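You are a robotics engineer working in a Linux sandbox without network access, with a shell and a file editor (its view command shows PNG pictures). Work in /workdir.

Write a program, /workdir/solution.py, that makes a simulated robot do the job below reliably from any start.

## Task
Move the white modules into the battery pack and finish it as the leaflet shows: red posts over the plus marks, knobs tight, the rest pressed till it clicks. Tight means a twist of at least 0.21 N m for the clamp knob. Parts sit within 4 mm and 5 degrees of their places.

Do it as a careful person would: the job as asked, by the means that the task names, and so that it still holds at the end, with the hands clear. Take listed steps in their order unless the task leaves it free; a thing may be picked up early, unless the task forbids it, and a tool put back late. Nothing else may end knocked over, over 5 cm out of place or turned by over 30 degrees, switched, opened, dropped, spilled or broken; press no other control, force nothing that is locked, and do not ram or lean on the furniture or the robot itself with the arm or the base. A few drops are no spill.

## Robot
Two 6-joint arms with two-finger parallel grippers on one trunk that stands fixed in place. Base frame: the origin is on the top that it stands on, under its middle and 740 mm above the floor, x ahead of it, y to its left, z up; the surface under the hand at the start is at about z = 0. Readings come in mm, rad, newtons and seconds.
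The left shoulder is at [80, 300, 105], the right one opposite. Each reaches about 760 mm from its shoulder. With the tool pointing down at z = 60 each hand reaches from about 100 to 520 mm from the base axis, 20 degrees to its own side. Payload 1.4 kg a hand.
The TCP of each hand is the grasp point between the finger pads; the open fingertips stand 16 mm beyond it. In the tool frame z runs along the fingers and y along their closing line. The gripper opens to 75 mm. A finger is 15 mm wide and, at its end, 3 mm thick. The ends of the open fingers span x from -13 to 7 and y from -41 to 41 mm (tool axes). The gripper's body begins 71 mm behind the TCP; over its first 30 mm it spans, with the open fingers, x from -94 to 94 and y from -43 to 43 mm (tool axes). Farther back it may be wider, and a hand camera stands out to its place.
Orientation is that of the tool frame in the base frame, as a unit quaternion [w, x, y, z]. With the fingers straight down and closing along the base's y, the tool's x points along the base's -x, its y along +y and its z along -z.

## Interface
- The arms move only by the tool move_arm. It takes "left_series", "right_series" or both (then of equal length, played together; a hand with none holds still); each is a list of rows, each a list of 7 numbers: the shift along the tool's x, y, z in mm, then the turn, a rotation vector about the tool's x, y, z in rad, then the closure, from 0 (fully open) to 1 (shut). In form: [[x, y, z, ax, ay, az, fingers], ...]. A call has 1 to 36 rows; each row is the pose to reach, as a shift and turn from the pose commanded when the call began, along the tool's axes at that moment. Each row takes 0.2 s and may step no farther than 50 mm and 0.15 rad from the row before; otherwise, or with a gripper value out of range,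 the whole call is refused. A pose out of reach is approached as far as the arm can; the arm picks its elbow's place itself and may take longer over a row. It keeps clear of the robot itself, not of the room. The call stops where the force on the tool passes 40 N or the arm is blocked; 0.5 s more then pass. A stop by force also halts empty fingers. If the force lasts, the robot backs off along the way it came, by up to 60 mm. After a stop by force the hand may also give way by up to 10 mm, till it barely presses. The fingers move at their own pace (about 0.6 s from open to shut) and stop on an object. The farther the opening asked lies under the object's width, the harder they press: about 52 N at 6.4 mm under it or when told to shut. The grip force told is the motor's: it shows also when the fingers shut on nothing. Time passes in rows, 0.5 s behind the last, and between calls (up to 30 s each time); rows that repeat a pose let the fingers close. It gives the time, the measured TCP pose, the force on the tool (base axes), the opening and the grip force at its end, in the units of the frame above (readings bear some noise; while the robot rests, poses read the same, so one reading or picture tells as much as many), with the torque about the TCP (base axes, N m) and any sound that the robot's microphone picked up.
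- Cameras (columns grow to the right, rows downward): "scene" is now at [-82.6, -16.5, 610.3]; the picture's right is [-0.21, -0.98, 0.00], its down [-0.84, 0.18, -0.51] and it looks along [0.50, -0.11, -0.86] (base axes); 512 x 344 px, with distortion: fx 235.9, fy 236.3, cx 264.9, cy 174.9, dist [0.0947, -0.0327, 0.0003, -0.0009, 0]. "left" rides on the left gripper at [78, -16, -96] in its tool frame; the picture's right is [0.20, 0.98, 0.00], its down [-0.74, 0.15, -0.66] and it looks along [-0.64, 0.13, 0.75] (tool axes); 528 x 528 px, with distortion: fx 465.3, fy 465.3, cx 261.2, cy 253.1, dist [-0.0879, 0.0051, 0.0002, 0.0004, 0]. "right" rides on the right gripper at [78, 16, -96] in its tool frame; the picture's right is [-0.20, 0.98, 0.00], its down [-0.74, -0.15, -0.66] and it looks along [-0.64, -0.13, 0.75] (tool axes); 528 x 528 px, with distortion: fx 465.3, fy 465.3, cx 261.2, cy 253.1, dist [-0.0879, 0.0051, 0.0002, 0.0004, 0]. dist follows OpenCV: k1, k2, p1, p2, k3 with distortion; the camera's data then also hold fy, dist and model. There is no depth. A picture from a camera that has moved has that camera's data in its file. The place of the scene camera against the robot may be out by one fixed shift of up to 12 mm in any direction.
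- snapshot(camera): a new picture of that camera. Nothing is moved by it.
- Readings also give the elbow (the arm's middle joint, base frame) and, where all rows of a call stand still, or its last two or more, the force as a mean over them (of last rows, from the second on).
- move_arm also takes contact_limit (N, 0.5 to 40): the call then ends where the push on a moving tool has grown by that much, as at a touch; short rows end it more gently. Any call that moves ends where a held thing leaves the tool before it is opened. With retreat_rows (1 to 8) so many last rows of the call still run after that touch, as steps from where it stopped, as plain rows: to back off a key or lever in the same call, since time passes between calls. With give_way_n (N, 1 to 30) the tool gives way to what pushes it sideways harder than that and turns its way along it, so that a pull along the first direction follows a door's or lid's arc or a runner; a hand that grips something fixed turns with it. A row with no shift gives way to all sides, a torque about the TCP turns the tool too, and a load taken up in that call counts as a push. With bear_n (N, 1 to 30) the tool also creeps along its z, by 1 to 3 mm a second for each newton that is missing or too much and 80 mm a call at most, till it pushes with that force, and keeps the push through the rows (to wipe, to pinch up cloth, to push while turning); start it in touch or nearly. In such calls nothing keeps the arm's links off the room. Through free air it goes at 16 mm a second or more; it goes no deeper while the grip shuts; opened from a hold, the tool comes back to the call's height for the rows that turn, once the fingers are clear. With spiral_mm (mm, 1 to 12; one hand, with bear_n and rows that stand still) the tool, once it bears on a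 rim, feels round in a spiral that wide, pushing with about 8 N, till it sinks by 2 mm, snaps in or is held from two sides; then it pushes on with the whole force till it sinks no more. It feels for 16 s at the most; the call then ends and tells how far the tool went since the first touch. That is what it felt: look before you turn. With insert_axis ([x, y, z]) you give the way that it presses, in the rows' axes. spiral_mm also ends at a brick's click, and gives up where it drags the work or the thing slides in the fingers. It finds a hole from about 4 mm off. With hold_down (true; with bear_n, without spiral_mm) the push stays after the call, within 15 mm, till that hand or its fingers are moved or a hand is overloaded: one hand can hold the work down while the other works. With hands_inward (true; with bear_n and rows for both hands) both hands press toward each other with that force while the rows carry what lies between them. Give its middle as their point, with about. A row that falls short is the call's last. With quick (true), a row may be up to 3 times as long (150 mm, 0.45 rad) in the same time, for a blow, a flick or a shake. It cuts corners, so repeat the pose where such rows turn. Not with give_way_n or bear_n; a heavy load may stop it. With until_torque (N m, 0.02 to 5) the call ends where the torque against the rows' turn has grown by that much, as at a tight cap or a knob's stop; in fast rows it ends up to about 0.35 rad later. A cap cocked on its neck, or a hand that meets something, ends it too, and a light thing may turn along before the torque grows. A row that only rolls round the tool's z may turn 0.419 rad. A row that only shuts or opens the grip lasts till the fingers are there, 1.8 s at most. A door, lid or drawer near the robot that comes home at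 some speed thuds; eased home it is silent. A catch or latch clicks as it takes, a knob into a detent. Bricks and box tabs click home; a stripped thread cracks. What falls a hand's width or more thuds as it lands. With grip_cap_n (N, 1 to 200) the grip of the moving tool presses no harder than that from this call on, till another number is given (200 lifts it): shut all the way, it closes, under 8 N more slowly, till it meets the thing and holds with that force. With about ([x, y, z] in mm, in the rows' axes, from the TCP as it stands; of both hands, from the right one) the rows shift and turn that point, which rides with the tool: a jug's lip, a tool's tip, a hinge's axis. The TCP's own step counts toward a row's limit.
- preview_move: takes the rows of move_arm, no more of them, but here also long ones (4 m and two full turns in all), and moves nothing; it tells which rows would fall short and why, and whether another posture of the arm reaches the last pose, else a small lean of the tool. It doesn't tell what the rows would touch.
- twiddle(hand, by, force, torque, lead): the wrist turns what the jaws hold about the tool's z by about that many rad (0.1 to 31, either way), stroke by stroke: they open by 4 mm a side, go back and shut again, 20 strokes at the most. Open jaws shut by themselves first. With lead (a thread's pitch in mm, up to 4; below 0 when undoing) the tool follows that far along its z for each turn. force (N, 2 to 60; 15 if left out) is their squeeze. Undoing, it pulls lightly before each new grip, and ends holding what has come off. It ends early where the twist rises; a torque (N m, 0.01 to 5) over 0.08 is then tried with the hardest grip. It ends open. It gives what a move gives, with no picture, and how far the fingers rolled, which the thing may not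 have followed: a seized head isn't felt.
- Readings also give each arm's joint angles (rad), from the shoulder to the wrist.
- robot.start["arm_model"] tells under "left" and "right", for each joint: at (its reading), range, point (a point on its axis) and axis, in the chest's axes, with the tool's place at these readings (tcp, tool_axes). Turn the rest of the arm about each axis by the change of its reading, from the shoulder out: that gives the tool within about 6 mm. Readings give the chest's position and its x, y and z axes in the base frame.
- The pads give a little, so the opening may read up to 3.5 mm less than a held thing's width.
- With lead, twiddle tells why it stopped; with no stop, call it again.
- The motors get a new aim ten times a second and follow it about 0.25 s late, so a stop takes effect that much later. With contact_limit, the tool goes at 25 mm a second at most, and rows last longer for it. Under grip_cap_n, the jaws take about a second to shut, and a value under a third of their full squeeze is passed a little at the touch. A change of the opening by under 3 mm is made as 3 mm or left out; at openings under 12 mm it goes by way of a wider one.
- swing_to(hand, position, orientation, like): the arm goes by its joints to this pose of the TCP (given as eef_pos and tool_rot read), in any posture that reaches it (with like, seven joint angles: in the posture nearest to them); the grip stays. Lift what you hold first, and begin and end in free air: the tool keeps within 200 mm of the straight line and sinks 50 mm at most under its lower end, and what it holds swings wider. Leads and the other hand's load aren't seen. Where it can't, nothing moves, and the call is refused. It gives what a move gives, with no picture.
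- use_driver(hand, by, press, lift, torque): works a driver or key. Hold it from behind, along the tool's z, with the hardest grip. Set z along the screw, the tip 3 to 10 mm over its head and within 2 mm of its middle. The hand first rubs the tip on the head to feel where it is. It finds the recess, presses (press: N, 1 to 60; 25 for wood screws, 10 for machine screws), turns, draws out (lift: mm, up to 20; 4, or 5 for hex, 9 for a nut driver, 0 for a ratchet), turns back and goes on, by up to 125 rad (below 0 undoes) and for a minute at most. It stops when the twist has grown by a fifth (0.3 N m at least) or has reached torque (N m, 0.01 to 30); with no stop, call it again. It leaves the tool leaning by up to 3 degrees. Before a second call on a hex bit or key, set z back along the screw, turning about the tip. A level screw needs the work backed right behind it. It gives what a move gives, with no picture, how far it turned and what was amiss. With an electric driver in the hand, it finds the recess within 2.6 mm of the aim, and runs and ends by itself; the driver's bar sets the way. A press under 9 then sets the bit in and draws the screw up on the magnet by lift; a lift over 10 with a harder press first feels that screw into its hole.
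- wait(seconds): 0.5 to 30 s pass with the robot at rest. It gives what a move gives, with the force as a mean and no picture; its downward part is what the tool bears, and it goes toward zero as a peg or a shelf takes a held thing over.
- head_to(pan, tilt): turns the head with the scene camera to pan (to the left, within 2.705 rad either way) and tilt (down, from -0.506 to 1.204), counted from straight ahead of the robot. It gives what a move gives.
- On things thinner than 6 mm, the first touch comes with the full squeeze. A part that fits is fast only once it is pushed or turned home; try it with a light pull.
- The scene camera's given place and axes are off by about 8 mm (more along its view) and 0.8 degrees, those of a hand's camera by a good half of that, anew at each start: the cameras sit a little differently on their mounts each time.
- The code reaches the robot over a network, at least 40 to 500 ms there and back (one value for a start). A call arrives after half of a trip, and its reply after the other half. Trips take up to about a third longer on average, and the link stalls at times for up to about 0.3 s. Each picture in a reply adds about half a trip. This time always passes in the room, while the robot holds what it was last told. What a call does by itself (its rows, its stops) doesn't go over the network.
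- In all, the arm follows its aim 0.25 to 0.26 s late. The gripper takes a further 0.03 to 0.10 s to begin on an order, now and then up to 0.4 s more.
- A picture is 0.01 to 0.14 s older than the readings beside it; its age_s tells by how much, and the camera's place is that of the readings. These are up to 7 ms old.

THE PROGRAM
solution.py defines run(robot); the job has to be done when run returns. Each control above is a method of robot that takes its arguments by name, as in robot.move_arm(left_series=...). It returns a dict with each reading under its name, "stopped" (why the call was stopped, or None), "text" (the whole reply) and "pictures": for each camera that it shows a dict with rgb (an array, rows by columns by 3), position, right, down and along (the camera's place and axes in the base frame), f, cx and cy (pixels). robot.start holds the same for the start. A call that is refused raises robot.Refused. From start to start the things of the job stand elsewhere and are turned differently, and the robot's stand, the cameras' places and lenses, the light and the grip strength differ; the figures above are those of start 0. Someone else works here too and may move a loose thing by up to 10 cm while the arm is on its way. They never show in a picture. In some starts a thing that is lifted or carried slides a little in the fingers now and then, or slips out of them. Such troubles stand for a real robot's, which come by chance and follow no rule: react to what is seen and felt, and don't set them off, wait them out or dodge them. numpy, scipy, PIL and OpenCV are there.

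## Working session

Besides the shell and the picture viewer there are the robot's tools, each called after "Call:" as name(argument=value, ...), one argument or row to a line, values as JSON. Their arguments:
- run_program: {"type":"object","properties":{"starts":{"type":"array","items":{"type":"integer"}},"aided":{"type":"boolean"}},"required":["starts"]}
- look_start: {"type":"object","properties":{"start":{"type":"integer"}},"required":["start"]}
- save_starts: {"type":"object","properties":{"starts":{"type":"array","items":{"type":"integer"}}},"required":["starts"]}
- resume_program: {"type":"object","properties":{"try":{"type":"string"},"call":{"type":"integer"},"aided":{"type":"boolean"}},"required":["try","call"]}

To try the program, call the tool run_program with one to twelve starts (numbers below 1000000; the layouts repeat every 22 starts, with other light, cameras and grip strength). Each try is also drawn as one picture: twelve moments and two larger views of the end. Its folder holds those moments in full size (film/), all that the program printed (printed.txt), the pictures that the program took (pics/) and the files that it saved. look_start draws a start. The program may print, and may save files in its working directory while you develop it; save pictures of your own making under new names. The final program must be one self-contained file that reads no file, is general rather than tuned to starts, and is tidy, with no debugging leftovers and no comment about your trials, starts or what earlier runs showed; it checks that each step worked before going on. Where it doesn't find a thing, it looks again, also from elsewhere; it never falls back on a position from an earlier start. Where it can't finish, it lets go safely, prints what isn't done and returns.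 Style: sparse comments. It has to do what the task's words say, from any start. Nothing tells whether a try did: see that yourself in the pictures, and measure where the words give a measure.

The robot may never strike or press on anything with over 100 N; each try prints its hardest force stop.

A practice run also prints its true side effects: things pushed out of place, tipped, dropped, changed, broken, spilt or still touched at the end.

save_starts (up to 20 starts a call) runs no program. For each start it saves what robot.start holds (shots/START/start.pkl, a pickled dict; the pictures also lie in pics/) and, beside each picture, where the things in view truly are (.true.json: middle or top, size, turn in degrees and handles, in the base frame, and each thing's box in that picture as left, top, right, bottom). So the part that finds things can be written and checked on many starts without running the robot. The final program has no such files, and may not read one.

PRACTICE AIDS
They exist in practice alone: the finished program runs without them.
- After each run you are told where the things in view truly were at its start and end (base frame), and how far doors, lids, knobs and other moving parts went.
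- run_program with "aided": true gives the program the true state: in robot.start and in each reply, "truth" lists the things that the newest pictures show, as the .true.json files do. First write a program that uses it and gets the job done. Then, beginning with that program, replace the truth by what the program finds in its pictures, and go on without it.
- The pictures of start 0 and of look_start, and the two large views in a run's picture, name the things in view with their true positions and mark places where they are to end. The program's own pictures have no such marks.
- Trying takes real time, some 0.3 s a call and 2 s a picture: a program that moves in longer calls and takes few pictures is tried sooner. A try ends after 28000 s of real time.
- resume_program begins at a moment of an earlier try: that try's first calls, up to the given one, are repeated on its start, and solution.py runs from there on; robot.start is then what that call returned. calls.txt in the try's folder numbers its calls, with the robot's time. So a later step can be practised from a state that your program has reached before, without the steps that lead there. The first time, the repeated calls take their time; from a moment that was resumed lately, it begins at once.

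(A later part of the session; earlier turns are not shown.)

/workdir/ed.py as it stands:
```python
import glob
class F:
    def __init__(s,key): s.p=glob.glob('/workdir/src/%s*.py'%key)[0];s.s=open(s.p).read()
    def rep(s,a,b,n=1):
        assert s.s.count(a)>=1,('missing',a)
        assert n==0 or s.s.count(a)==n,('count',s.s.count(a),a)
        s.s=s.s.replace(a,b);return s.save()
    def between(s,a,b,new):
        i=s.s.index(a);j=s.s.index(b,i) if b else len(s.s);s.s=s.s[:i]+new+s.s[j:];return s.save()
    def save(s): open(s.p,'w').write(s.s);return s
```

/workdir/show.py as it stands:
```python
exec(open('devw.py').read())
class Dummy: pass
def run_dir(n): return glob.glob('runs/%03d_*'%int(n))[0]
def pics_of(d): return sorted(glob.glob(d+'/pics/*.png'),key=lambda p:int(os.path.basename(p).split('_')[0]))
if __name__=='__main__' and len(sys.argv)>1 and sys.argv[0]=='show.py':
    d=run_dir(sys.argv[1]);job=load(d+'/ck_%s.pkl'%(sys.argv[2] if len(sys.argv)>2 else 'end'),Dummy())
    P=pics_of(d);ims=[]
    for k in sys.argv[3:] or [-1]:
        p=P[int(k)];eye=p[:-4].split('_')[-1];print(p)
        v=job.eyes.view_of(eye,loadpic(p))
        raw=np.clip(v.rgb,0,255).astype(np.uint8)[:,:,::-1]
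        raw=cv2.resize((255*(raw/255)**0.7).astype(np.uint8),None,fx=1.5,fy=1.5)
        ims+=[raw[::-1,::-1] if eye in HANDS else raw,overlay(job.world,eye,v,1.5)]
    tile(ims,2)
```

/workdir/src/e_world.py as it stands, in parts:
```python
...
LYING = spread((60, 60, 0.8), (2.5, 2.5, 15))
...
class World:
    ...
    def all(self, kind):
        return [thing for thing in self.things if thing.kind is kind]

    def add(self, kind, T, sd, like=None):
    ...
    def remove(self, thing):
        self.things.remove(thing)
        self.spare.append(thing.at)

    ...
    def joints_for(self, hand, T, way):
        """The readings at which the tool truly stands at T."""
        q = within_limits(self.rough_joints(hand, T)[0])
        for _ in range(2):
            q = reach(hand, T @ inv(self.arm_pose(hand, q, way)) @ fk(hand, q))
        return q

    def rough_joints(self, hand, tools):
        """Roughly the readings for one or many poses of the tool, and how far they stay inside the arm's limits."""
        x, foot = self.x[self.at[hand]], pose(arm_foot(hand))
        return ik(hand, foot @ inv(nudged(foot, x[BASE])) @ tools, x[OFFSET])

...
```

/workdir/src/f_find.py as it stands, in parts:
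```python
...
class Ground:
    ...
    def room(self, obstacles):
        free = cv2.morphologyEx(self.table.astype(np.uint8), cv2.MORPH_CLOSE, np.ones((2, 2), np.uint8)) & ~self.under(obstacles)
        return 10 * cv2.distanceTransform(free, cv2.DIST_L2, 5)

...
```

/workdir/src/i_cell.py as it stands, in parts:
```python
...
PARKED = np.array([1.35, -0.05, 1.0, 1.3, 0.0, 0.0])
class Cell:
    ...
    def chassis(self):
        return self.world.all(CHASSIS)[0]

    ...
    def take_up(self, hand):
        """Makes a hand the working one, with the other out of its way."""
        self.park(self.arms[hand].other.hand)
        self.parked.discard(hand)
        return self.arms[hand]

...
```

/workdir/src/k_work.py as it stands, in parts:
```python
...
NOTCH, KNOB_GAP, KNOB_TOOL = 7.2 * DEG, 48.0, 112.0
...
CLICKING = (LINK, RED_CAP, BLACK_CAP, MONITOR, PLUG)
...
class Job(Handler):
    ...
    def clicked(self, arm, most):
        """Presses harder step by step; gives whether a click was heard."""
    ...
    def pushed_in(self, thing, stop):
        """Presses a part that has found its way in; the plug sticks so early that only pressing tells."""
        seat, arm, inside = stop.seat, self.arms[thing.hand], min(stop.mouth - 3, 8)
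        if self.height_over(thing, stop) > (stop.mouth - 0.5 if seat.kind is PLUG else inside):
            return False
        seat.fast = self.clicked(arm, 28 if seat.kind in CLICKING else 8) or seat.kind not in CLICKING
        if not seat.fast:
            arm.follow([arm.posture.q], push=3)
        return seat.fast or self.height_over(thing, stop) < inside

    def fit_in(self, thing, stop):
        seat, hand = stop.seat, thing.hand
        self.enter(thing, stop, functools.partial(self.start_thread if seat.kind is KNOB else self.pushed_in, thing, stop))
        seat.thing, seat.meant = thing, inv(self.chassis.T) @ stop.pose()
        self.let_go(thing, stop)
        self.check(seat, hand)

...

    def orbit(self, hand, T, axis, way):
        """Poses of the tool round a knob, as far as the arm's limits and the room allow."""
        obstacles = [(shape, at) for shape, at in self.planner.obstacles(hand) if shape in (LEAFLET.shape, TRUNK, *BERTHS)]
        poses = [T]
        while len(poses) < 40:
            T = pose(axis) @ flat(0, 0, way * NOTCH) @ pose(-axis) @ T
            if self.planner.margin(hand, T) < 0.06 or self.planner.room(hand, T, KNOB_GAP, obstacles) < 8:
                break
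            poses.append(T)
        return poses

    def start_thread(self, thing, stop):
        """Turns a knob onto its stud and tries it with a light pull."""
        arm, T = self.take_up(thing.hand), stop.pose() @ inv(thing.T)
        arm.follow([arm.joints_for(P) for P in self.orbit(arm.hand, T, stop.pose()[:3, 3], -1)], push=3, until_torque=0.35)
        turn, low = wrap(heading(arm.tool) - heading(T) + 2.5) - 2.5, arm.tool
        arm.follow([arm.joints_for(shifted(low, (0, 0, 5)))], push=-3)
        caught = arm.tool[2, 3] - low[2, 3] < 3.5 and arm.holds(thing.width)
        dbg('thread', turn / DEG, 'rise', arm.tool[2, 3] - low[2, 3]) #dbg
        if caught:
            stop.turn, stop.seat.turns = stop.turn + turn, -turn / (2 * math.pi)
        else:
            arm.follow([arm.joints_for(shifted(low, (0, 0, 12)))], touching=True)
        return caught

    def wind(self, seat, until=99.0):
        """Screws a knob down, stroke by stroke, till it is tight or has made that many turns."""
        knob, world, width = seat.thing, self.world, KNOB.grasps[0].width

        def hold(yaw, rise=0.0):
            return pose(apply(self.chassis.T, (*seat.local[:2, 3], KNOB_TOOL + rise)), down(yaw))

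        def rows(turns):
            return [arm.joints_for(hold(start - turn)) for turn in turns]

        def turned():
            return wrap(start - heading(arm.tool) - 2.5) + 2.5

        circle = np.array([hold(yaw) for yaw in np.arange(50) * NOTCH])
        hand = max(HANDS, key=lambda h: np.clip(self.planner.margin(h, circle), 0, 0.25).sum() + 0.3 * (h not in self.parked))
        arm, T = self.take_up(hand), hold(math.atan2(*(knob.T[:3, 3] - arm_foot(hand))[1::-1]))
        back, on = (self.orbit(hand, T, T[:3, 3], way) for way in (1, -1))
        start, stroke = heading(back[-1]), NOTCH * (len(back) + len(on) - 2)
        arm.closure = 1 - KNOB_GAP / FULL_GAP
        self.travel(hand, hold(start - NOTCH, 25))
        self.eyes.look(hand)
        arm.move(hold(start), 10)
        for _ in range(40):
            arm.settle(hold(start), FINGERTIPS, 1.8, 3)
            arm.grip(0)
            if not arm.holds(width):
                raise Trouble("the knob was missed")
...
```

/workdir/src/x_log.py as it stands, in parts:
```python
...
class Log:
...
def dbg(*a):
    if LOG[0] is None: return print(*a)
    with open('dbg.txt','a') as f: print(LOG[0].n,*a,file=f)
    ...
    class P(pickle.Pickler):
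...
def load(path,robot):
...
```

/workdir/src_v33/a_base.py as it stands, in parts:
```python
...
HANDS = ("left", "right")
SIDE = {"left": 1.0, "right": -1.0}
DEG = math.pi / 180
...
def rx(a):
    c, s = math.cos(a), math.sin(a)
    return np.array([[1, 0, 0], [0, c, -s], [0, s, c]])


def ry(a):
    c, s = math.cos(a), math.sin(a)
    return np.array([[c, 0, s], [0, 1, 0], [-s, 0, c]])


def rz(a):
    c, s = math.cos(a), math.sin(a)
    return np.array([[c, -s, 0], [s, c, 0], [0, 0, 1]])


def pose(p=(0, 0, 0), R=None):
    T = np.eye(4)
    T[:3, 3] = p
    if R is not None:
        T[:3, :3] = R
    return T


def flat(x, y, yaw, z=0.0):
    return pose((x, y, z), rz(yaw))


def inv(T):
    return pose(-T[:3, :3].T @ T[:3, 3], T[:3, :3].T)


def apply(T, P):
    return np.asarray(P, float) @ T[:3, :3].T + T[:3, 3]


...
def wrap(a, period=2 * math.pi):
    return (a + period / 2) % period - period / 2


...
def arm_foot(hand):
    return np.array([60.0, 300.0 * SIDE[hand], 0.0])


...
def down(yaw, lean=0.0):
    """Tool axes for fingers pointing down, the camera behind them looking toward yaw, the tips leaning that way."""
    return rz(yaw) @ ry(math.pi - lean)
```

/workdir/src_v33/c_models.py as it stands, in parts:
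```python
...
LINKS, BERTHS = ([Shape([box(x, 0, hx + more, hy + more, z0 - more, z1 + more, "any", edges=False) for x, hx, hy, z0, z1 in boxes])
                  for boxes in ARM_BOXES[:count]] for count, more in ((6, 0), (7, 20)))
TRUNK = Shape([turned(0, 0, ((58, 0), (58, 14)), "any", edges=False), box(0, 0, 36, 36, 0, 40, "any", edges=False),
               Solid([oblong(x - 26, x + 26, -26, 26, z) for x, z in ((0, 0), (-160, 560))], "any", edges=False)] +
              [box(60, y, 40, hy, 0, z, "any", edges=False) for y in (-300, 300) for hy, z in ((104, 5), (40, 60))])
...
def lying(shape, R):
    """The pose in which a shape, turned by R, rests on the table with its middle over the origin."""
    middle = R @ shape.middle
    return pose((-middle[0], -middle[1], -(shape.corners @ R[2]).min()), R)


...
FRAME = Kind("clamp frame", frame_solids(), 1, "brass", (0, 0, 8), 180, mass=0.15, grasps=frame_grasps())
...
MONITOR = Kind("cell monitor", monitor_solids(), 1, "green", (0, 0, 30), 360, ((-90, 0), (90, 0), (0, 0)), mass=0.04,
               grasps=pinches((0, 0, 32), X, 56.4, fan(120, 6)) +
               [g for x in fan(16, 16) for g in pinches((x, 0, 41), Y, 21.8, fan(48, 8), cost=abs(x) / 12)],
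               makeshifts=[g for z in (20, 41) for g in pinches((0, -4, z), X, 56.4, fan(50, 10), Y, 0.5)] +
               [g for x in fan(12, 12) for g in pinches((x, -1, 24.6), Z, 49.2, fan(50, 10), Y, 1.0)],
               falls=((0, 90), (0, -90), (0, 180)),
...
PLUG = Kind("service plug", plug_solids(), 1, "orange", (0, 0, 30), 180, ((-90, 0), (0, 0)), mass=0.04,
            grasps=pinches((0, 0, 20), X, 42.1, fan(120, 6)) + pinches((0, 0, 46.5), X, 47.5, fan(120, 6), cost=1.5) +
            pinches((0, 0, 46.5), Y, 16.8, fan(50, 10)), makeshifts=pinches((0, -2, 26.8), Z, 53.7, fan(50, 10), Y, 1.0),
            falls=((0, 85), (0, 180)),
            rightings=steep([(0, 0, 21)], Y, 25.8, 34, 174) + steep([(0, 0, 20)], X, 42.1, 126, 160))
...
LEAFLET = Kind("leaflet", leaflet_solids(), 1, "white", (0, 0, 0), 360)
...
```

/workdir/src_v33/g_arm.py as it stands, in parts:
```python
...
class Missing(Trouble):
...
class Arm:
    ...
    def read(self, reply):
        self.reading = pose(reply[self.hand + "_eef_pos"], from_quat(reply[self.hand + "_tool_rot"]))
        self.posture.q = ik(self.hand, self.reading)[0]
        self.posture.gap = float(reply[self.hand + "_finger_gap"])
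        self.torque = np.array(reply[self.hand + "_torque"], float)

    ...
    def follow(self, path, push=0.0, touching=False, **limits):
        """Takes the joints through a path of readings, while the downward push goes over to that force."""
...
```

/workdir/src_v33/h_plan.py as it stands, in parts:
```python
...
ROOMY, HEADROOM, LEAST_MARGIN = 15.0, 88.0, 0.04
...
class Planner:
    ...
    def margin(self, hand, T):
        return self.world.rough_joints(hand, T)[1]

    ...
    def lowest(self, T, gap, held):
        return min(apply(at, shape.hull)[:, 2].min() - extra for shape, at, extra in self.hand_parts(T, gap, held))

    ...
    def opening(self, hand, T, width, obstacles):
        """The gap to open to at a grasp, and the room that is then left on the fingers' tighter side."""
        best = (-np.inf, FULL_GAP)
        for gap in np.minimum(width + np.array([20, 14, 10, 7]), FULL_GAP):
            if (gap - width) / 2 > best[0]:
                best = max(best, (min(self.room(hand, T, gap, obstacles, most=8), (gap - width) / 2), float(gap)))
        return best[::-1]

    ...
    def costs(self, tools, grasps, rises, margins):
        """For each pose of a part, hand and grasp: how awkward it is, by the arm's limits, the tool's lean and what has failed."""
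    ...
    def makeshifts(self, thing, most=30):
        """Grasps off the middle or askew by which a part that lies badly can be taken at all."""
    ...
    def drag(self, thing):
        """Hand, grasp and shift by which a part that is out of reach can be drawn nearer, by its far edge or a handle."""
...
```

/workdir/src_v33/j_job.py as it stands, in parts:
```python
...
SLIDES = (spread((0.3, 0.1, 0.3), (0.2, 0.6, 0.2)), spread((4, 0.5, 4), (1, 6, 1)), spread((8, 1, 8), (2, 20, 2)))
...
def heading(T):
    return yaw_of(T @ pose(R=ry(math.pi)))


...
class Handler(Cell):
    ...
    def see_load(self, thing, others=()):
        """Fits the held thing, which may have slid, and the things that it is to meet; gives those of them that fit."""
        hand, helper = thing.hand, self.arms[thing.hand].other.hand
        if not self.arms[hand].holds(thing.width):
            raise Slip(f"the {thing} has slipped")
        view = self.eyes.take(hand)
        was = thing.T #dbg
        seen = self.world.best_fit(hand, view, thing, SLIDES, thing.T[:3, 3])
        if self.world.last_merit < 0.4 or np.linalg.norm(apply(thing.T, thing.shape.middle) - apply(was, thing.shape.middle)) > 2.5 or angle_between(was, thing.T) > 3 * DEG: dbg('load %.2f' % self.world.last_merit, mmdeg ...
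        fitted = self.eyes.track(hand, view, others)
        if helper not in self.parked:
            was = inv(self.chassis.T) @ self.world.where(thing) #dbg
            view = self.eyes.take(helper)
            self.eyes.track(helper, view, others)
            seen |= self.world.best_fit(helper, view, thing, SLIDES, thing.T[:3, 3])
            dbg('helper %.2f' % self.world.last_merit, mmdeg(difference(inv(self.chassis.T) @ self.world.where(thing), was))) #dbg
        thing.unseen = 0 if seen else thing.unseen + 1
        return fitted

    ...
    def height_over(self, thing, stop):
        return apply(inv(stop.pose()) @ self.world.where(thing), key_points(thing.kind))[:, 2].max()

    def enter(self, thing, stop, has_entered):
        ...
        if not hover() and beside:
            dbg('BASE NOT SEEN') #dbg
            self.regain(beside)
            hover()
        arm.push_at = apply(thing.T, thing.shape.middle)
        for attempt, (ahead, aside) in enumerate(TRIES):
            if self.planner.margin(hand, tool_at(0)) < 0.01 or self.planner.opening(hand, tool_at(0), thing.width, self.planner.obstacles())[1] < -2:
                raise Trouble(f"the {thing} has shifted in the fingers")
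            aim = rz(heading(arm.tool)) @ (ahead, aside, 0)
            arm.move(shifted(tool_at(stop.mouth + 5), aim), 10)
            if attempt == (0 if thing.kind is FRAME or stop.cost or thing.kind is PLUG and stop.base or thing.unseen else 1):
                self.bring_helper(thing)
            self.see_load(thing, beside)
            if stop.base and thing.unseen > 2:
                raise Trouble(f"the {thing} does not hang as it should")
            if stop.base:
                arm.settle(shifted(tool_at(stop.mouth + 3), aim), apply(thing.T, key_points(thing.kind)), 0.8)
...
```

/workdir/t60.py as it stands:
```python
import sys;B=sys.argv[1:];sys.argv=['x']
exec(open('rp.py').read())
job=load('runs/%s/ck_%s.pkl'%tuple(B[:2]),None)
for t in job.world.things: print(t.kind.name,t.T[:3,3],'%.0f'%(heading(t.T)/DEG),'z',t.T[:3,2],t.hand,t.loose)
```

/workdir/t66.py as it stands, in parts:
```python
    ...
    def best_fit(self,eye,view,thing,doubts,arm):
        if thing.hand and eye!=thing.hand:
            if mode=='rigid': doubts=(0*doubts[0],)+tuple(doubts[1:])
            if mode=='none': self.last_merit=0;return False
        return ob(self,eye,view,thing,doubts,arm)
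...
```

```bash
cd /workdir && export OMP_NUM_THREADS=1 OPENBLAS_NUM_THREADS=1 && cat > e2.py <<'E'
from ed import F
F('j').rep("seen |= self.world.best_fit(helper, view, thing, SLIDES, thing.T[:3, 3])","seen |= self.world.best_fit(helper, view, thing, (SLIDES[0] * (not seen), *SLIDES[1:]), thing.T[:3, 3])")
F('j').rep("aim = rz(heading(arm.tool)) @ (ahead, aside, 0)","aim = rz(heading(arm.tool)) @ (ahead, aside, 0) * (0.7 if thing.kind is FRAME else 1)")
F('k').between("        seat.fast = self.clicked(arm, 28 if","    def fit_in",'''        if seat.kind in CLICKING:
            seat.fast = self.clicked(arm, 28)
        else:
            self.clicked(arm, 8)
            inside = 3.5 if seat.kind is FRAME else inside
            seat.fast = self.height_over(thing, stop) < inside
            dbg('depth %.1f' % self.height_over(thing, stop)) #dbg
        if not seat.fast:
            arm.follow([arm.posture.q], push=3)
        return seat.fast or seat.kind in CLICKING and self.height_over(thing, stop) < inside

''')
F('k').between("    def orbit(self","        turn, low = wrap",'''    def free_turns(self, hand, tool_at, way):
        """The angles to which the tool can go round a knob, as far as the arm's limits and the room allow."""
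        obstacles = [(shape, at) for shape, at in self.planner.obstacles(hand) if shape in (LEAFLET.shape, TRUNK, *BERTHS)]
        turns = way * NOTCH * np.arange(41)
        for count, turn in enumerate(turns[1:], 1):
            if self.planner.margin(hand, tool_at(turn)) < 0.06 or self.planner.room(hand, tool_at(turn), KNOB_GAP, obstacles) < 8:
                break
        return turns[:count]

    def knob_hold(self, seat):
        """The hand for a knob, and its tool's pose by roll and rise: upright, or leaning as little as the reach demands."""
        def hold(hand, lean, roll, rise=0.0):
            pads = apply(self.chassis.T, (*seat.local[:2, 3], KNOB_TOOL - 8 + rise))
            bearing = math.atan2(*(pads - arm_foot(hand))[1::-1])
            return pose(pads, rz(bearing) @ ry(-lean) @ down(roll)) @ pose((0, 0, -8))

        for lean in np.arange(0, 0.26, 0.02):
            ease = {hand: min(self.planner.margin(hand, hold(hand, lean, 0.0)), 0.25) for hand in HANDS}
            if max(ease.values()) > 0.075:
                hand = max(HANDS, key=lambda hand: (ease[hand] > 0.075, ease[hand] - 0.006 * (hand in self.parked)))
                dbg('knob hold', hand, lean, ease) #dbg
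                return hand, functools.partial(hold, hand, lean)
        raise Missing("the knob is out of reach")

    def start_thread(self, thing, stop):
        """Turns a knob onto its stud and tries it with a light pull."""
        def tool_at(turn):
            return stop.pose() @ flat(0, 0, turn) @ inv(thing.T)

        arm, T = self.take_up(thing.hand), tool_at(0.0)
        arm.follow([arm.joints_for(tool_at(turn)) for turn in self.free_turns(arm.hand, tool_at, -1)], push=3, until_torque=0.35)
''')
F('k').between("        def hold(yaw, rise=0.0):","        arm.closure = 1 - KNOB_GAP",'''        hand, hold = self.knob_hold(seat)
        arm = self.take_up(hand)
        start, end = (self.free_turns(hand, hold, way)[-1] for way in (1, -1))
        stroke = start - end
        if stroke < 4 * NOTCH:
            raise Missing("there is no room to turn the knob")

        def rows(turns):
            return [arm.joints_for(hold(start - turn)) for turn in turns]

        def turned():
            return wrap(heading(hold(start)) - heading(arm.tool) - 2.5) + 2.5

''')
F('k').rep("KNOB.grasps[0].width\n\n        hand, hold","KNOB.grasps[0].width\n        hand, hold")
E
python e2.py && ./mk.sh && grep -n -A3 "^def down" src/a_base.py; grep -n -A22 "^def reach" src/a_base.py;  cat > t65.py <<'E'
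import sys;B=sys.argv[1:];sys.argv=['x']
exec(open('rp.py').read())
for run,ck in (('035_start57',483),('035_start45',411),('035_start59',885),('035_start62','end'),('034_start48','end')):
    job=load('runs/%s/ck_%s.pkl'%(run,ck),None);W=job.world
    for seat in job.steps[3]:
        h,hold=job.knob_hold(seat)
        for o in HANDS: W.arms[o].q=PARKED*(SIDE[o],1,1,1,1,1)
        print(run,[round(job.free_turns(h,hold,w)[-1]/DEG) for w in (1,-1)],hold(0)[:3,2],W.rough_joints(h,hold(0))[0]/DEG)
E
python t65.py; sed -n '/^8[0-9][0-9] /,$p' runs/035_start59/dbg.txt | cut -c1-150; python t60.py 035_start59 885 | grep -E "plug|monitor|chassis"
```

```text
217:def down(yaw, lean=0.0):
218-    """Tool axes for fingers pointing down, the camera behind them looking toward yaw, the tips leaning that way."""
219-    return rz(yaw) @ ry(math.pi - lean)
203:def reach(hand, T):
204-    """Joint angles for a tool pose; where it is out of reach, the tool leans so that its fingers still get there."""
205-    q, weights = ik(hand, T)[0], np.repeat([1.0, 50.0], 3)
206-    for _ in range(0 if np.array_equal(q, within_limits(q, 0.02)) else 8):
207-        free, q = np.ones(6, bool), within_limits(q, 0.02)
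208-        frames = chain(hand, q)
209-        for _ in range(3):
210-            J = weights[:, None] * jacobian(frames) * free
211-            step = np.linalg.solve(J.T @ J + 100 * np.eye(6), J.T @ (weights * difference(T, frames[-1])))
212-            free &= np.abs(within_limits(q + 1e-3 * step, 0.02) - q) > 5e-4 * np.abs(step)
213-        q = q + np.clip(step, -0.15, 0.15)
214-    return within_limits(q, 0.02)
215-
216-
217-def down(yaw, lean=0.0):
218-    """Tool axes for fingers pointing down, the camera behind them looking toward yaw, the tips leaning that way."""
219-    return rz(yaw) @ ry(math.pi - lean)
knob hold left 0.0 {'left': np.float64(0.22127427703830116), 'right': np.float64(-2.3397965864107393)}
035_start57 [115, -122] [ 0.  0. -1.] [ 2.33 14.2  92.24 75.27  0.05 -2.81]
knob hold left 0.12 {'left': np.float64(0.1133742089428793), 'right': np.float64(0.09933514369326546)}
035_start57 [115, -122] [ 0.08 -0.09 -0.99] [-46.77  40.23  52.97  81.45   0.59  -2.44]
knob hold left 0.12 {'left': np.float64(0.10985597878850162), 'right': np.float64(0.0045841048621309)}
035_start45 [115, -115] [ 0.09 -0.08 -0.99] [-44.41  40.59  52.75  81.65   1.95   1.64]
knob hold right 0.0 {'left': np.float64(-2.371814363924528), 'right': np.float64(0.13378963550913747)}
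035_start45 [122, -115] [ 0. -0. -1.] [-3.91 18.92 86.48 80.28  0.14  1.64]
knob hold left 0.0 {'left': np.float64(0.2338144903765167), 'right': np.float64(-3.2326560484444795)}
035_start59 [115, -122] [ 0.  0. -1.] [21.87 14.9  90.73 74.55 -0.29 -0.66]
knob hold left 0.0 {'left': np.float64(0.20083975296712708), 'right': np.float64(-0.3718968371459944)}
035_start59 [115, -115] [ 0. -0. -1.] [-40.31  20.59  83.02  76.44   0.97  -0.06]
knob hold left 0.0 {'left': np.float64(0.1153205391636909), 'right': np.float64(-0.19423136257902396)}
035_start62 [122, -115] [ 0. -0. -1.] [-48.53  32.42  65.48  81.34  -1.58   2.7 ]
knob hold right 0.0 {'left': np.float64(-1.9302685875095182), 'right': np.float64(0.2103851119516975)}
035_start62 [122, -122] [ 0.  0. -1.] [  2.86   6.22 101.51  75.89  -0.17  -0.09]
knob hold left 0.0 {'left': np.float64(0.19764386979418003), 'right': np.float64(-0.29354803349385417)}
034_start48 [122, -115] [ 0. -0. -1.] [-44.55  10.73  96.89  76.62  -0.32   3.18]
knob hold right 0.0 {'left': np.float64(-1.109082661920486), 'right': 0.25}
034_start48 [122, -122] [ 0.  0. -1.] [ 24.29  -3.08 110.5   73.39  -1.62  -0.73]
801 pick black cap left lean 0 gap 40 [353.9  24.9   0.1] 
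811 at grasp [-1.0 -0.8 -1.5 | 0.2 -0.1 0.0] gap 18.5 20
813 ---
813 put black cap [-99.  -43.   70.3] lean 0 [285.1 355.9  70. ]
819 over [0.4 0.5 14.7 | 0.1 0.1 -0.0] down [-0.7 -0.6 0.7 | -0.2 0.3 -0.0] []
820 KEYS {'heard': 'snap'}
820 press 8 [285.1 355.   97.4] ['snap']
824 ---
824 costs [12.0]
824 pick cell monitor left lean 1 gap 66 [402.  483.9  10.7] 
826 stand votes 0.68
831 at grasp [1.0 -0.4 0.1 | 0.0 0.1 0.3] gap 55.2 56.4
833 ---
833 put cell monitor None lean 0 [251.3  -7.7  10.9]
839 over [0.3 -5.4 0.5 | 0.2 0.2 0.1] down [1.6 0.6 -0.1 | -0.1 -0.4 -0.3] []
842 ---
842 costs [6.5]
842 pick cell monitor left lean 36 gap 75 [250.6  -6.3  10.9] 
849 at grasp [-1.1 -0.6 -0.1 | -0.2 0.0 0.1] gap 55.2 56.4
851 ---
851 put cell monitor None lean 56 [316.3 687.5   6.9]
858 over [-0.0 -0.3 12.8 | -0.0 0.3 -0.0] down [-1.2 0.4 -0.1 | -0.0 0.0 0.0] []
861 ---
861 costs [0.7]
861 pick cell monitor left lean 8 gap 42 [316.7 687.1   7. ] 
863 stand votes 0.82
865 stand votes 1.00
869 at grasp [-0.4 0.8 -1.1 | -0.2 -0.0 -0.1] gap 21.0 21.8
871 ---
871 put cell monitor [-75. -94.  12.] lean 9 [230.6 335.3  11.6]
877 over [-0.2 -0.2 11.9 | -0.0 0.1 0.2] down [-0.4 0.1 2.0 | 0.2 -0.0 0.0] []
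878 press 8 [230.6 337.5  63.6] []
879 KEYS {'heard': 'snap'}
879 press 12 [230.8 337.1  62.3] ['snap']
883 ---
885 stand votes 1.15
885 TROUBLE no service plug was found within reach
885 ---
887 stand votes 1.29
887 TROUBLE no service plug was found within reach
887 ---
889 stand votes 1.43
889 TROUBLE no service plug was found within reach
889 ---
891 stand votes 1.57
891 TROUBLE no service plug was found within reach
chassis [317.56 252.23  -0.21] 30 z [-0.  0.  1.] None False
cell monitor [230.64 335.48  12.12] -32 z [-0.  0.  1.] None False
service plug [513.72 668.21  15.11] 138 z [ 0.66  0.74 -0.16] None True
plug stand [360.31 687.17   0.09] -16 z [ 0.01 -0.    1.  ] None False
```

```bash
cd /workdir && export OMP_NUM_THREADS=1 OPENBLAS_NUM_THREADS=1 && sed -n '95,236p' src/c_models.py | grep -v '^$'; sed -n '160,201p' src/a_base.py
```

```text
def link_solids():
    return [pillow(0, 0, 44, 9.9, 0, 18, "orange", 1.3)] + [dot(s * BAY / 2, 0, 6.1, 18, "dark") for s in BOTH]
def cap_solids(colour):
    return [turned(0, 0, ((10, 0), (10, 19), (8, 21)), colour)]
def monitor_solids():
    return [box(0, 0, 20, 4, 0, 11, "dark"), pillow(0, 0, 28.2, 10.9, 9.3, 49.2, "green", 2.2),
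            mark(0, 31.2, 23, 8.2, 10.9, "shiny").moved(pose(R=rx(math.pi / 2)))]
def plug_solids():
    return [box(0, 0, 15, 7, 0, 11, "dark"), pillow(0, 0, 21.05, 12.9, 9.4, 27.4, "orange", 2.2), box(0, 0, 12, 5.7, 27, 41, "orange"),
            pillow(0, 0, 24, 8.4, 39.5, 53.7, "orange", 3.5)]
def stand_solids():
    return [box(0, 0, 84.2, 26, 0, 4, "steel")] + socket(-44, 0, 26.5, 10.5, 5, 4, 16, "steel") + \
        socket(44, 0, 21.6, 13.5, 5, 4, 16, "steel")
def rack_solids():
    return [box(0, 0, 105, 40, 0, 6, "steel")] + [box(k * 44 + s * 9.9, 0, 1.7, 30, 6, 21.6, "shiny") for k in range(-2, 3) for s in BOTH]
def rest_solids():
    return [box(s * 100, 0, 6, 36, 0, 14, "steel") for s in BOTH] + [box(0, 0, 100, 8, 0, 4, "steel")]
def leaflet_solids():
    return [Solid([oblong(-218, 218, -2, 170, 0), oblong(-218, 218, 105, 170, 280)], "any", edges=False)]
def lying(shape, R):
    """The pose in which a shape, turned by R, rests on the table with its middle over the origin."""
    middle = R @ shape.middle
    return pose((-middle[0], -middle[1], -(shape.corners @ R[2]).min()), R)
class Grasp:
    """A pose of the tool in a part's frame. With a skew, the fingers come at entry and turn the part as they shut."""
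    def __init__(self, T, width, cost=0.0, skew=0.0, axis=(0, 0, 1), overlap=25.0):
        self.T, self.width, self.cost = T, width, cost
        pads = pose(apply(T, (0, 0, 10)))
        self.entry = pads @ pose(R=rot(skew * np.array(axis))) @ inv(pads) @ T
        self.span = width / math.cos(skew) + overlap * abs(math.tan(skew))
def pinches(point, across, width, leans, toward=(0, 0, -1), cost=0.0):
    """Grasps that close along across, with the ends of the pads on point, coming in along toward, leant by these degrees."""
    grasps = []
    for y in (unit(across), -unit(across)):
        for lean in leans:
            z = rot(y * lean * DEG) @ toward
            grasps.append(Grasp(pose(point - 10 * z, np.column_stack([np.cross(y, z), y, z])), width, cost))
    return grasps
def fan(most, step):
    return np.arange(-most, most + step / 2, step)
def all_round(z, width, count, first, leans, y=0.0, cost=0.0):
    turns = (first + np.arange(count) / count) * math.pi
    return [g for a in turns for g in pinches((0, y, z), (math.cos(a), math.sin(a), 0), width, leans, cost=cost)]
X, Y, Z = np.eye(3)
def frame_grasps():
    """Those near the middle, from which the camera sees a hole, cost least."""
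    grasps = [g for x in fan(66, 22) for a in fan(32, 8) for g in pinches((x, 0, 7.3 + abs(a) / 12), Y, 54, [a], cost=abs(x) / 45)]
    for grasp in grasps:
        holes = apply(inv(grasp.T), [(s * STUD, 0, 8) for s in BOTH]) - (78, 0, -96)
        grasp.cost += 2.5 * (np.min(holes[:, 0] / holes[:, 2]) < -1.65)
    return grasps
def steep(points, across, width, least, most, toward=(0, 0, -1)):
    leans = np.outer(BOTH, np.arange(least, most + 1, 7)).ravel()
    return [g for point in points for g in pinches(point, across, width, leans, toward, 0.5)]
class Kind:
    def __init__(self, name, solids, count, colour, anchor, period, rests=((0, 0),), mass=0.0, grasps=(), makeshifts=(),
                 falls=(), rightings=(), handles=()):
        """colour, anchor: a patch by which it is spotted; period: of its symmetry about z; rests: its turns about x and y;
        makeshifts, handles: grasps that only serve to carry it or to draw it to a better place;
        falls, rightings: its rests and grasps once it has fallen over."""
        self.name, self.shape, self.count, self.mass = name, Shape(solids), count, mass
        self.colour, self.anchor, self.period = colour, np.array(anchor, float), period * DEG
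        self.rests, self.falls = ([lying(self.shape, rx(a * DEG) @ ry(b * DEG)) for a, b in group] for group in (rests, falls))
        self.grasps, self.makeshifts, self.rightings, self.handles = (
            [g for g in group if gap_between(fingers_shape(round(g.width) + 2), g.T, self.shape, np.eye(4), 1) > -0.4]
            for group in (grasps, makeshifts, rightings, handles))
    def has_fallen(self, T):
        return all(T[2, :3] @ rest[2, :3] < 0.95 for rest in self.rests)
CHASSIS = Kind("chassis", chassis_solids(), 1, "orange", (75, -94, 20), 360)
MODULE = Kind("module", module_solids(), 4, "red", (0, 43, 57), 360, mass=0.42, grasps=pinches((0, 0, 41), X, 50, fan(50, 10)),
              makeshifts=[g for y in fan(40, 20) for g in pinches((0, y, 43), X, 50, fan(60, 10), cost=abs(y) / 30)],
              handles=[g for s in BOTH for g in all_round(68.5, 8, 12, 0, (-56, -48, -40, 40, 48, 56), s * POST, 3.0)])
SPACER = Kind("cooling spacer", spacer_solids(), 5, "dark", (0, 0, 50), 180, mass=0.04,
              grasps=pinches((0, 0, 70), X, 13.4, fan(40, 10)), makeshifts=steep([(0, 0, 70)], X, 13.4, 50, 60),
              falls=((0, 90),), rightings=steep([(3 * s, 0, 70) for s in BOTH], Y, 22, 34, 104))
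FRAME = Kind("clamp frame", frame_solids(), 1, "brass", (0, 0, 8), 180, mass=0.15, grasps=frame_grasps())
KNOB = Kind("clamp knob", knob_solids(), 2, "sky", (0, 0, 26), 36, mass=0.02, grasps=all_round(26, 28.7, 5, 0.1, fan(36, 12)),
            makeshifts=all_round(25, 28.7, 5, 0.1, (-54, -45, 45, 54)),
            falls=((0, 90), (0, 65), (0, 180)), rightings=steep([(0, 0, 23)], Y, 28.7, 41, 174))
LINK = Kind("busbar link", link_solids(), 3, "orange", (0, 0, 14), 180, mass=0.04, grasps=pinches((0, 0, 15), Y, 19.8, fan(40, 10)),
            makeshifts=[g for x in fan(32, 16) for g in pinches((x, 0, 14), Y, 19.8, fan(50, 10), cost=abs(x) / 40)],
            falls=((90, 0), (0, 90)),
            rightings=steep([(0, 2, 9)], Z, 18, 0, 56, -Y) + steep([(0, 0, 13)], Y, 19.8, 45, 60))
CAP_GRASPS = dict(mass=0.01, grasps=all_round(16, 20, 6, 0, fan(36, 12)), makeshifts=all_round(15, 20, 6, 0, (-52, -44, 44, 52)),
                  falls=((0, 90),), rightings=steep([(2 * s, 0, 14) for s in BOTH], Y, 20, 41, 104))
RED_CAP = Kind("red cap", cap_solids("red"), 1, "red", (0, 0, 14), 1, **CAP_GRASPS)
BLACK_CAP = Kind("black cap", cap_solids("dark"), 1, "dark", (0, 0, 12), 1, **CAP_GRASPS)
MONITOR = Kind("cell monitor", monitor_solids(), 1, "green", (0, 0, 30), 360, ((-90, 0), (90, 0), (0, 0)), mass=0.04,
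               grasps=pinches((0, 0, 32), X, 56.4, fan(120, 6)) +
               [g for x in fan(16, 16) for g in pinches((x, 0, 41), Y, 21.8, fan(48, 8), cost=abs(x) / 12)],
               makeshifts=[g for z in (20, 41) for g in pinches((0, -4, z), X, 56.4, fan(50, 10), Y, 0.5)] +
               [g for x in fan(12, 12) for g in pinches((x, -1, 24.6), Z, 49.2, fan(50, 10), Y, 1.0)],
               falls=((0, 90), (0, -90), (0, 180)),
               rightings=steep([(0, 0, 33)], Y, 21.8, 34, 174) + steep([(0, 0, 32)], X, 56.4, 126, 160))
PLUG = Kind("service plug", plug_solids(), 1, "orange", (0, 0, 30), 180, ((-90, 0), (0, 0)), mass=0.04,
            grasps=pinches((0, 0, 20), X, 42.1, fan(120, 6)) + pinches((0, 0, 46.5), X, 47.5, fan(120, 6), cost=1.5) +
            pinches((0, 0, 46.5), Y, 16.8, fan(50, 10)), makeshifts=pinches((0, -2, 26.8), Z, 53.7, fan(50, 10), Y, 1.0),
            falls=((0, 85), (0, 180)),
            rightings=steep([(0, 0, 21)], Y, 25.8, 34, 174) + steep([(0, 0, 20)], X, 42.1, 126, 160))
STAND = Kind("plug stand", stand_solids(), 1, "steel", (0, 0, 4), 360)
RACK = Kind("spacer rack", rack_solids(), 1, "steel", (0, 0, 6), 180)
SLOTS = [pose((k * 44, 0, 6)) for k in range(-2, 3)]
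FULL_RACK = Kind("full rack", rack_solids() + [s.moved(T) for T in SLOTS for s in spacer_solids(False)], 1, "dark", (0, 0, 45), 180)
REST = Kind("frame rest", rest_solids(), 1, "steel", (0, 0, 6), 180)
LEAFLET = Kind("leaflet", leaflet_solids(), 1, "white", (0, 0, 0), 360)
KINDS = (CHASSIS, FRAME, MODULE, LINK, PLUG, MONITOR, STAND, KNOB, RED_CAP, FULL_RACK, RACK, SPACER, REST, BLACK_CAP, LEAFLET)


def jacobian(frames):
    axes = np.array([F[:3, axis] for F, (axis, _) in zip(frames, JOINTS)])
    return np.hstack([np.cross(axes, frames[-1][:3, 3] - np.array([F[:3, 3] for F in frames[:6]])), axes]).T


def torque_of(frames, point, force):
    """The joint torques (N m) of a force on the tool."""
    return jacobian(frames).T @ np.concatenate([force, np.cross(point - frames[-1][:3, 3], force)]) / 1000


def own_weight(frames):
    J, torque = jacobian(frames), np.zeros(6)
    for k, centre, mass in LINK_MASSES:
        r, f = apply(frames[k], centre) - frames[-1][:3, 3], -9.81e-3 * mass
        torque[:k + 1] += f * (J[2] + r[1] * J[3] - r[0] * J[4])[:k + 1]
    return torque


def ik(hand, T, offset=0.0):
    """Joint angles, less an offset, for tool poses, and how far (rad) they stay inside the arm's limits."""
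    R = T[..., :3, :3]
    x, y, z = np.moveaxis(T[..., :3, 3] - R @ TOOL - arm_foot(hand), -1, 0)
    pan = np.arctan2(y, x)
    c, s = np.cos(pan)[..., None], np.sin(pan)[..., None]
    ahead, aside = c * R[..., 0, :] + s * R[..., 1, :], c * R[..., 1, :] - s * R[..., 0, :]
    pitch = np.arctan2(ahead[..., 2], R[..., 2, 2]) % (2 * math.pi)
    r, h = np.hypot(x, y) - 20 - WRIST * np.sin(pitch), z - 105 - WRIST * np.cos(pitch)
    span = (r * r + h * h - UPPER ** 2 - FORE ** 2) / (2 * UPPER * FORE)
    bend = np.arccos(np.clip(span, -1, 1))
    shoulder = np.arctan2(r, h) - np.arctan2(FORE * np.sin(bend), UPPER + FORE * np.cos(bend))
    elbow = bend + FORE_BEND
    q = np.stack([pan, shoulder, elbow, pitch - shoulder - elbow, -np.arcsin(np.clip(aside[..., 2], -1, 1)),
                  np.arctan2(aside[..., 0], aside[..., 1])], -1) - offset
    stretch = 0.5 * (bend - 0.3) - np.maximum(span - 1, 0)
    return q, np.minimum(np.minimum(q - Q_LOW, Q_HIGH - q).min(-1), stretch)


def within_limits(q, spare=0.0):
    return np.clip(q, np.where(np.arange(6) == 2, LEAST_ELBOW, Q_LOW) + spare, Q_HIGH - spare)
```

```bash
cd /workdir && export OMP_NUM_THREADS=1 OPENBLAS_NUM_THREADS=1 && cat sim.py; cat > t67.py <<'E'
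import sys;B=sys.argv[1:];sys.argv=['x']
exec(open('rp.py').read())
job=load('runs/035_start59/ck_885.pkl',None);W=job.world;P=job.planner;t=W.all(PLUG)[0];print(t.T,t.fallen,W.x[W.at['left']][:6]/DEG)
print([(x.kind.name,x.T[:3,3]) for x in W.things if x.kind is LEAFLET])
G=PLUG.grasps+PLUG.makeshifts
tools=np.array([t.T@g.T for g in G]);m=P.margin('left',tools);c=P.costs(tools[None],G,[12],LEAST_MARGIN)[0,0]
ob=P.obstacles(without=t)
for k in np.argsort(-m)[:25]: print(k,G[k].width,'lean %.0f'%(math.acos(-tools[k][2,2])/DEG),'m %.2f'%m[k],c[k],P.opening('left',tools[k],G[k].span,ob),'low %.1f'%P.lowest(tools[k],40,None))
print(len(P.makeshifts(t)),P.drag(t))
E
python t67.py
```

```text
import sys
ARGS=sys.argv[1:];sys.argv=['x']
exec(open('show.py').read())
def first_ck(d): return min((p for p in glob.glob(d+'/ck_*.pkl') if "end" not in p and not p.endswith("ck_0.pkl")),key=lambda p:int(p.split('_')[-1][:-4]))
HOOK=lambda *a:None
def simulate(job,verbose=False):
    W=job.world;out=[]
    for h in HANDS: W.arms[h].q=PARKED*(SIDE[h],1,1,1,1,1)
    job.steps=leaflet_steps()
    for seats in job.steps:
        kind=seats[0].kind;line=[]
        while True:
            free=[s for s in seats if not s.thing]
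            loose=[t for t in W.all(kind) if t.loose]
            if not free or not loose: break
            routes=[(job.route(t,free),t) for t in loose];ok=[(r,t) for r,t in routes if r]
            if not ok and len(line)<8 and (dr:=job.planner.drag(loose[0])):
                line.append('drag%d/%d'%(angle_between(dr[1].T,dr[1].entry)/DEG,np.linalg.norm(dr[2])));loose[0].T=shifted(loose[0].T,dr[2]);continue
            if not ok:
                for _,t in routes:
                    HOOK(job,t,free)
                    line.append('NONE(%d,%d,%d)'%(*t.T[:2,3],yaw_of(t.T)/DEG));s=free.pop();s.thing=t;t.T=job.seat_pose(s);t.loose=False
                break
            r,t=min(ok,key=lambda o:o[0][0]);txt='%.0f'%r[0]
            for leg in range(6):
                if r is None: txt+='LOST';r=(0,0,0,Stop(lambda:job.seat_pose(free[0]),seat=free[0]))
                else: txt+=('' if r[2] in kind.grasps else '*')+r[1][0].upper()+('%d'%(math.acos(-(t.T@r[2].T)[2,2])/DEG) if verbose else '')
                t.T=r[3].pose()
                if r[3].seat: r[3].seat.thing=t;t.loose=False;break
                txt+='s' if r[3].base else '(%d,%d)'%tuple(t.T[:2,3]) if verbose else 'u' if r[3].cost else 't'
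                r=job.route(t,free)
            else: txt+='LOOP';free[0].thing=t;t.T=job.seat_pose(free[0]);t.loose=False
            line.append(txt)
        out.append(kind.name.split()[-1][:4]+' '+' '.join(line))
    return ' | '.join(out)
DIRS=sorted(glob.glob('runs/026_*'))+['runs/025_start3','runs/025_start6','runs/025_start10']
if __name__=='__main__' and ARGS:
    part=ARGS[0]
    for k,d in enumerate(DIRS):
        if (part in '01' and k%2==int(part)) or d.split('start')[-1] in ARGS and len(part)>0 and part not in '01':
            job=load(first_ck(d),Dummy());t0=time.time()
            print(d.split('start')[-1],'missing',[k.name for k in job.eyes.missing()],simulate(job,'v' in ARGS),'%.0fs'%(time.time()-t0),flush=True)
[[  0.75  -0.11   0.66 513.72]
 [ -0.67  -0.12   0.74 668.21]
 [ -0.    -0.99  -0.16  15.11]
 [  0.     0.     0.     1.  ]] False [ 0.04  0.56  0.61 -0.24 -0.23  0.26]
[('leaflet', array([570., 240.,   0.]))]
124 47.5 lean 147 m -0.28 inf (67.5, np.float64(-240.92782355052495)) low -154.3
123 47.5 lean 153 m -0.40 inf (67.5, np.float64(-243.50994223653896)) low -154.6
41 42.1 lean 153 m -0.41 inf (62.1, np.float64(-251.9964763223408)) low -150.4
125 47.5 lean 141 m -0.45 inf (67.5, np.float64(-221.0379617104427)) low -152.3
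22 42.1 lean 21 m -0.49 inf (52.1, np.float64(4.168390381476801)) low 4.2
40 42.1 lean 159 m -0.51 inf (62.1, np.float64(-251.93608797290685)) low -148.9
42 42.1 lean 147 m -0.57 inf (62.1, np.float64(-235.06648260392166)) low -150.2
43 42.1 lean 141 m -0.61 inf (62.1, np.float64(-216.54505033549128)) low -148.2
122 47.5 lean 159 m -0.62 inf (67.5, np.float64(-243.83245703362294)) low -153.1
39 42.1 lean 165 m -0.64 inf (62.1, np.float64(-249.89978287100135)) low -147.0
85 47.5 lean 21 m -0.69 inf (54.5, np.float64(-0.008042065935992326)) low 0.0
23 42.1 lean 15 m -0.71 inf (52.1, np.float64(4.572503920775858)) low 4.6
121 47.5 lean 165 m -0.85 inf (67.5, np.float64(-242.19101492706645)) low -151.2
38 42.1 lean 171 m -0.87 inf (62.1, np.float64(-246.13692778002317)) low -143.5
20 42.1 lean 15 m -0.90 inf (52.1, np.float64(4.649822459960781)) low 4.7
19 42.1 lean 9 m -0.90 inf (56.1, np.float64(5.100901267779811)) low 5.1
21 42.1 lean 21 m -0.91 inf (52.1, np.float64(4.275584496060301)) low 4.3
18 42.1 lean 3 m -0.91 inf (56.1, np.float64(5.629390075911989)) low 5.6
17 42.1 lean 3 m -0.91 inf (56.1, np.float64(5.601211311732133)) low 5.6
82 47.5 lean 9 m -0.91 inf (54.5, np.float64(0.9272396342792213)) low 0.9
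83 47.5 lean 15 m -0.91 inf (54.5, np.float64(0.47339001254798774)) low 0.5
81 47.5 lean 3 m -0.91 inf (54.5, np.float64(1.4557284424113952)) low 1.5
84 47.5 lean 21 m -0.91 inf (54.5, np.float64(0.09915204864750393)) low 0.1
16 42.1 lean 9 m -0.92 inf (56.1, np.float64(5.0430473363335295)) low 5.1
80 47.5 lean 3 m -0.92 inf (54.5, np.float64(1.4275496782315464)) low 1.4
0 None
```

```bash
cd /workdir && export OMP_NUM_THREADS=1 OPENBLAS_NUM_THREADS=1 && cat > t68.py <<'E'
import sys;B=sys.argv[1:];sys.argv=['x']
exec(open('rp.py').read())
job=load('runs/035_start59/ck_885.pkl',None);W=job.world;P=job.planner
for t in list(W.things): W.remove(t)
W.x[W.at['left']][:6]=np.array([0,0,0,-2.5,0,0])*DEG
b=0.6
for name in B:
    kind=globals()[name]
    rests=list(kind.rests[:2] if kind is MONITOR else kind.rests[:1])
    if kind is PLUG: rests.append(lying(kind.shape,rx(-99.5*DEG)))
    for rest in rests:
        print(kind.name,rest[2,:3])
        for r in (520,560,590,620,650):
            line=''
            for yaw in np.arange(0,360 if kind in(MONITOR,PLUG) else 180,10)*DEG:
                t=W.add(kind,flat(*(arm_foot('left')[:2]+r*np.array([math.cos(b),math.sin(b)])),b+yaw)@rest,LYING)
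                line+='#' if P.makeshifts(t,1) else 'd' if P.drag(t) else '.';W.remove(t)
            print('  ',r,line,flush=True)
E
python t68.py PLUG LINK KNOB > o1.txt & python t68.py MONITOR MODULE RED_CAP > o2.txt; wait; cat o1.txt o2.txt
```

```text
service plug [ 0. -1.  0.]
   520 ####################################
   560 ####################################
   590 ####################################
   620 ########################.......#####
   650 ....###########.....................
service plug [ 0.   -0.99 -0.17]
   520 ####################################
   560 ########################d.....d#####
   590 ###################ddddd.......ddddd
   620 ddd#############dddddd...........ddd
   650 ....###########.....................
busbar link [0. 0. 1.]
   520 ##################
   560 ##################
   590 #########.########
   620 #######.....######
   650 #####.........####
clamp knob [0. 0. 1.]
   520 ##################
   560 ##################
   590 ##################
   620 ##################
   650 ##################
cell monitor [ 0. -1.  0.]
   520 ####################################
   560 ####################################
   590 ####################################
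   620 ####################################
   650 ......#######.......................
cell monitor [0. 1. 0.]
   520 ####################################
   560 ####################################Traceback (most recent call last):
  File "/workdir/t68.py", line 17, in <module>
    line+='#' if P.makeshifts(t,1) else 'd' if P.drag(t) else '.';W.remove(t)
                                               ~~~~~~^^^
  File "/workdir/src/h_plan.py", line 213, in drag
    cost = self.costs(np.array([[thing.T @ g.entry for g in grasps]]), grasps, [12], LEAST_MARGIN)[0]
           ~~~~~~~~~~^^^^^^^^^^^^^^^^^^^^^^^^^^^^^^^^^^^^^^^^^^^^^^^^^^^^^^^^^^^^^^^^^^^^^^^^^^^^^
  File "/workdir/src/h_plan.py", line 174, in costs
    lean = np.arccos(np.clip(-tools[..., 2, 2], -1, 1))
                              ~~~~~^^^^^^^^^^^
IndexError: index 2 is out of bounds for axis 0 with size 1
```

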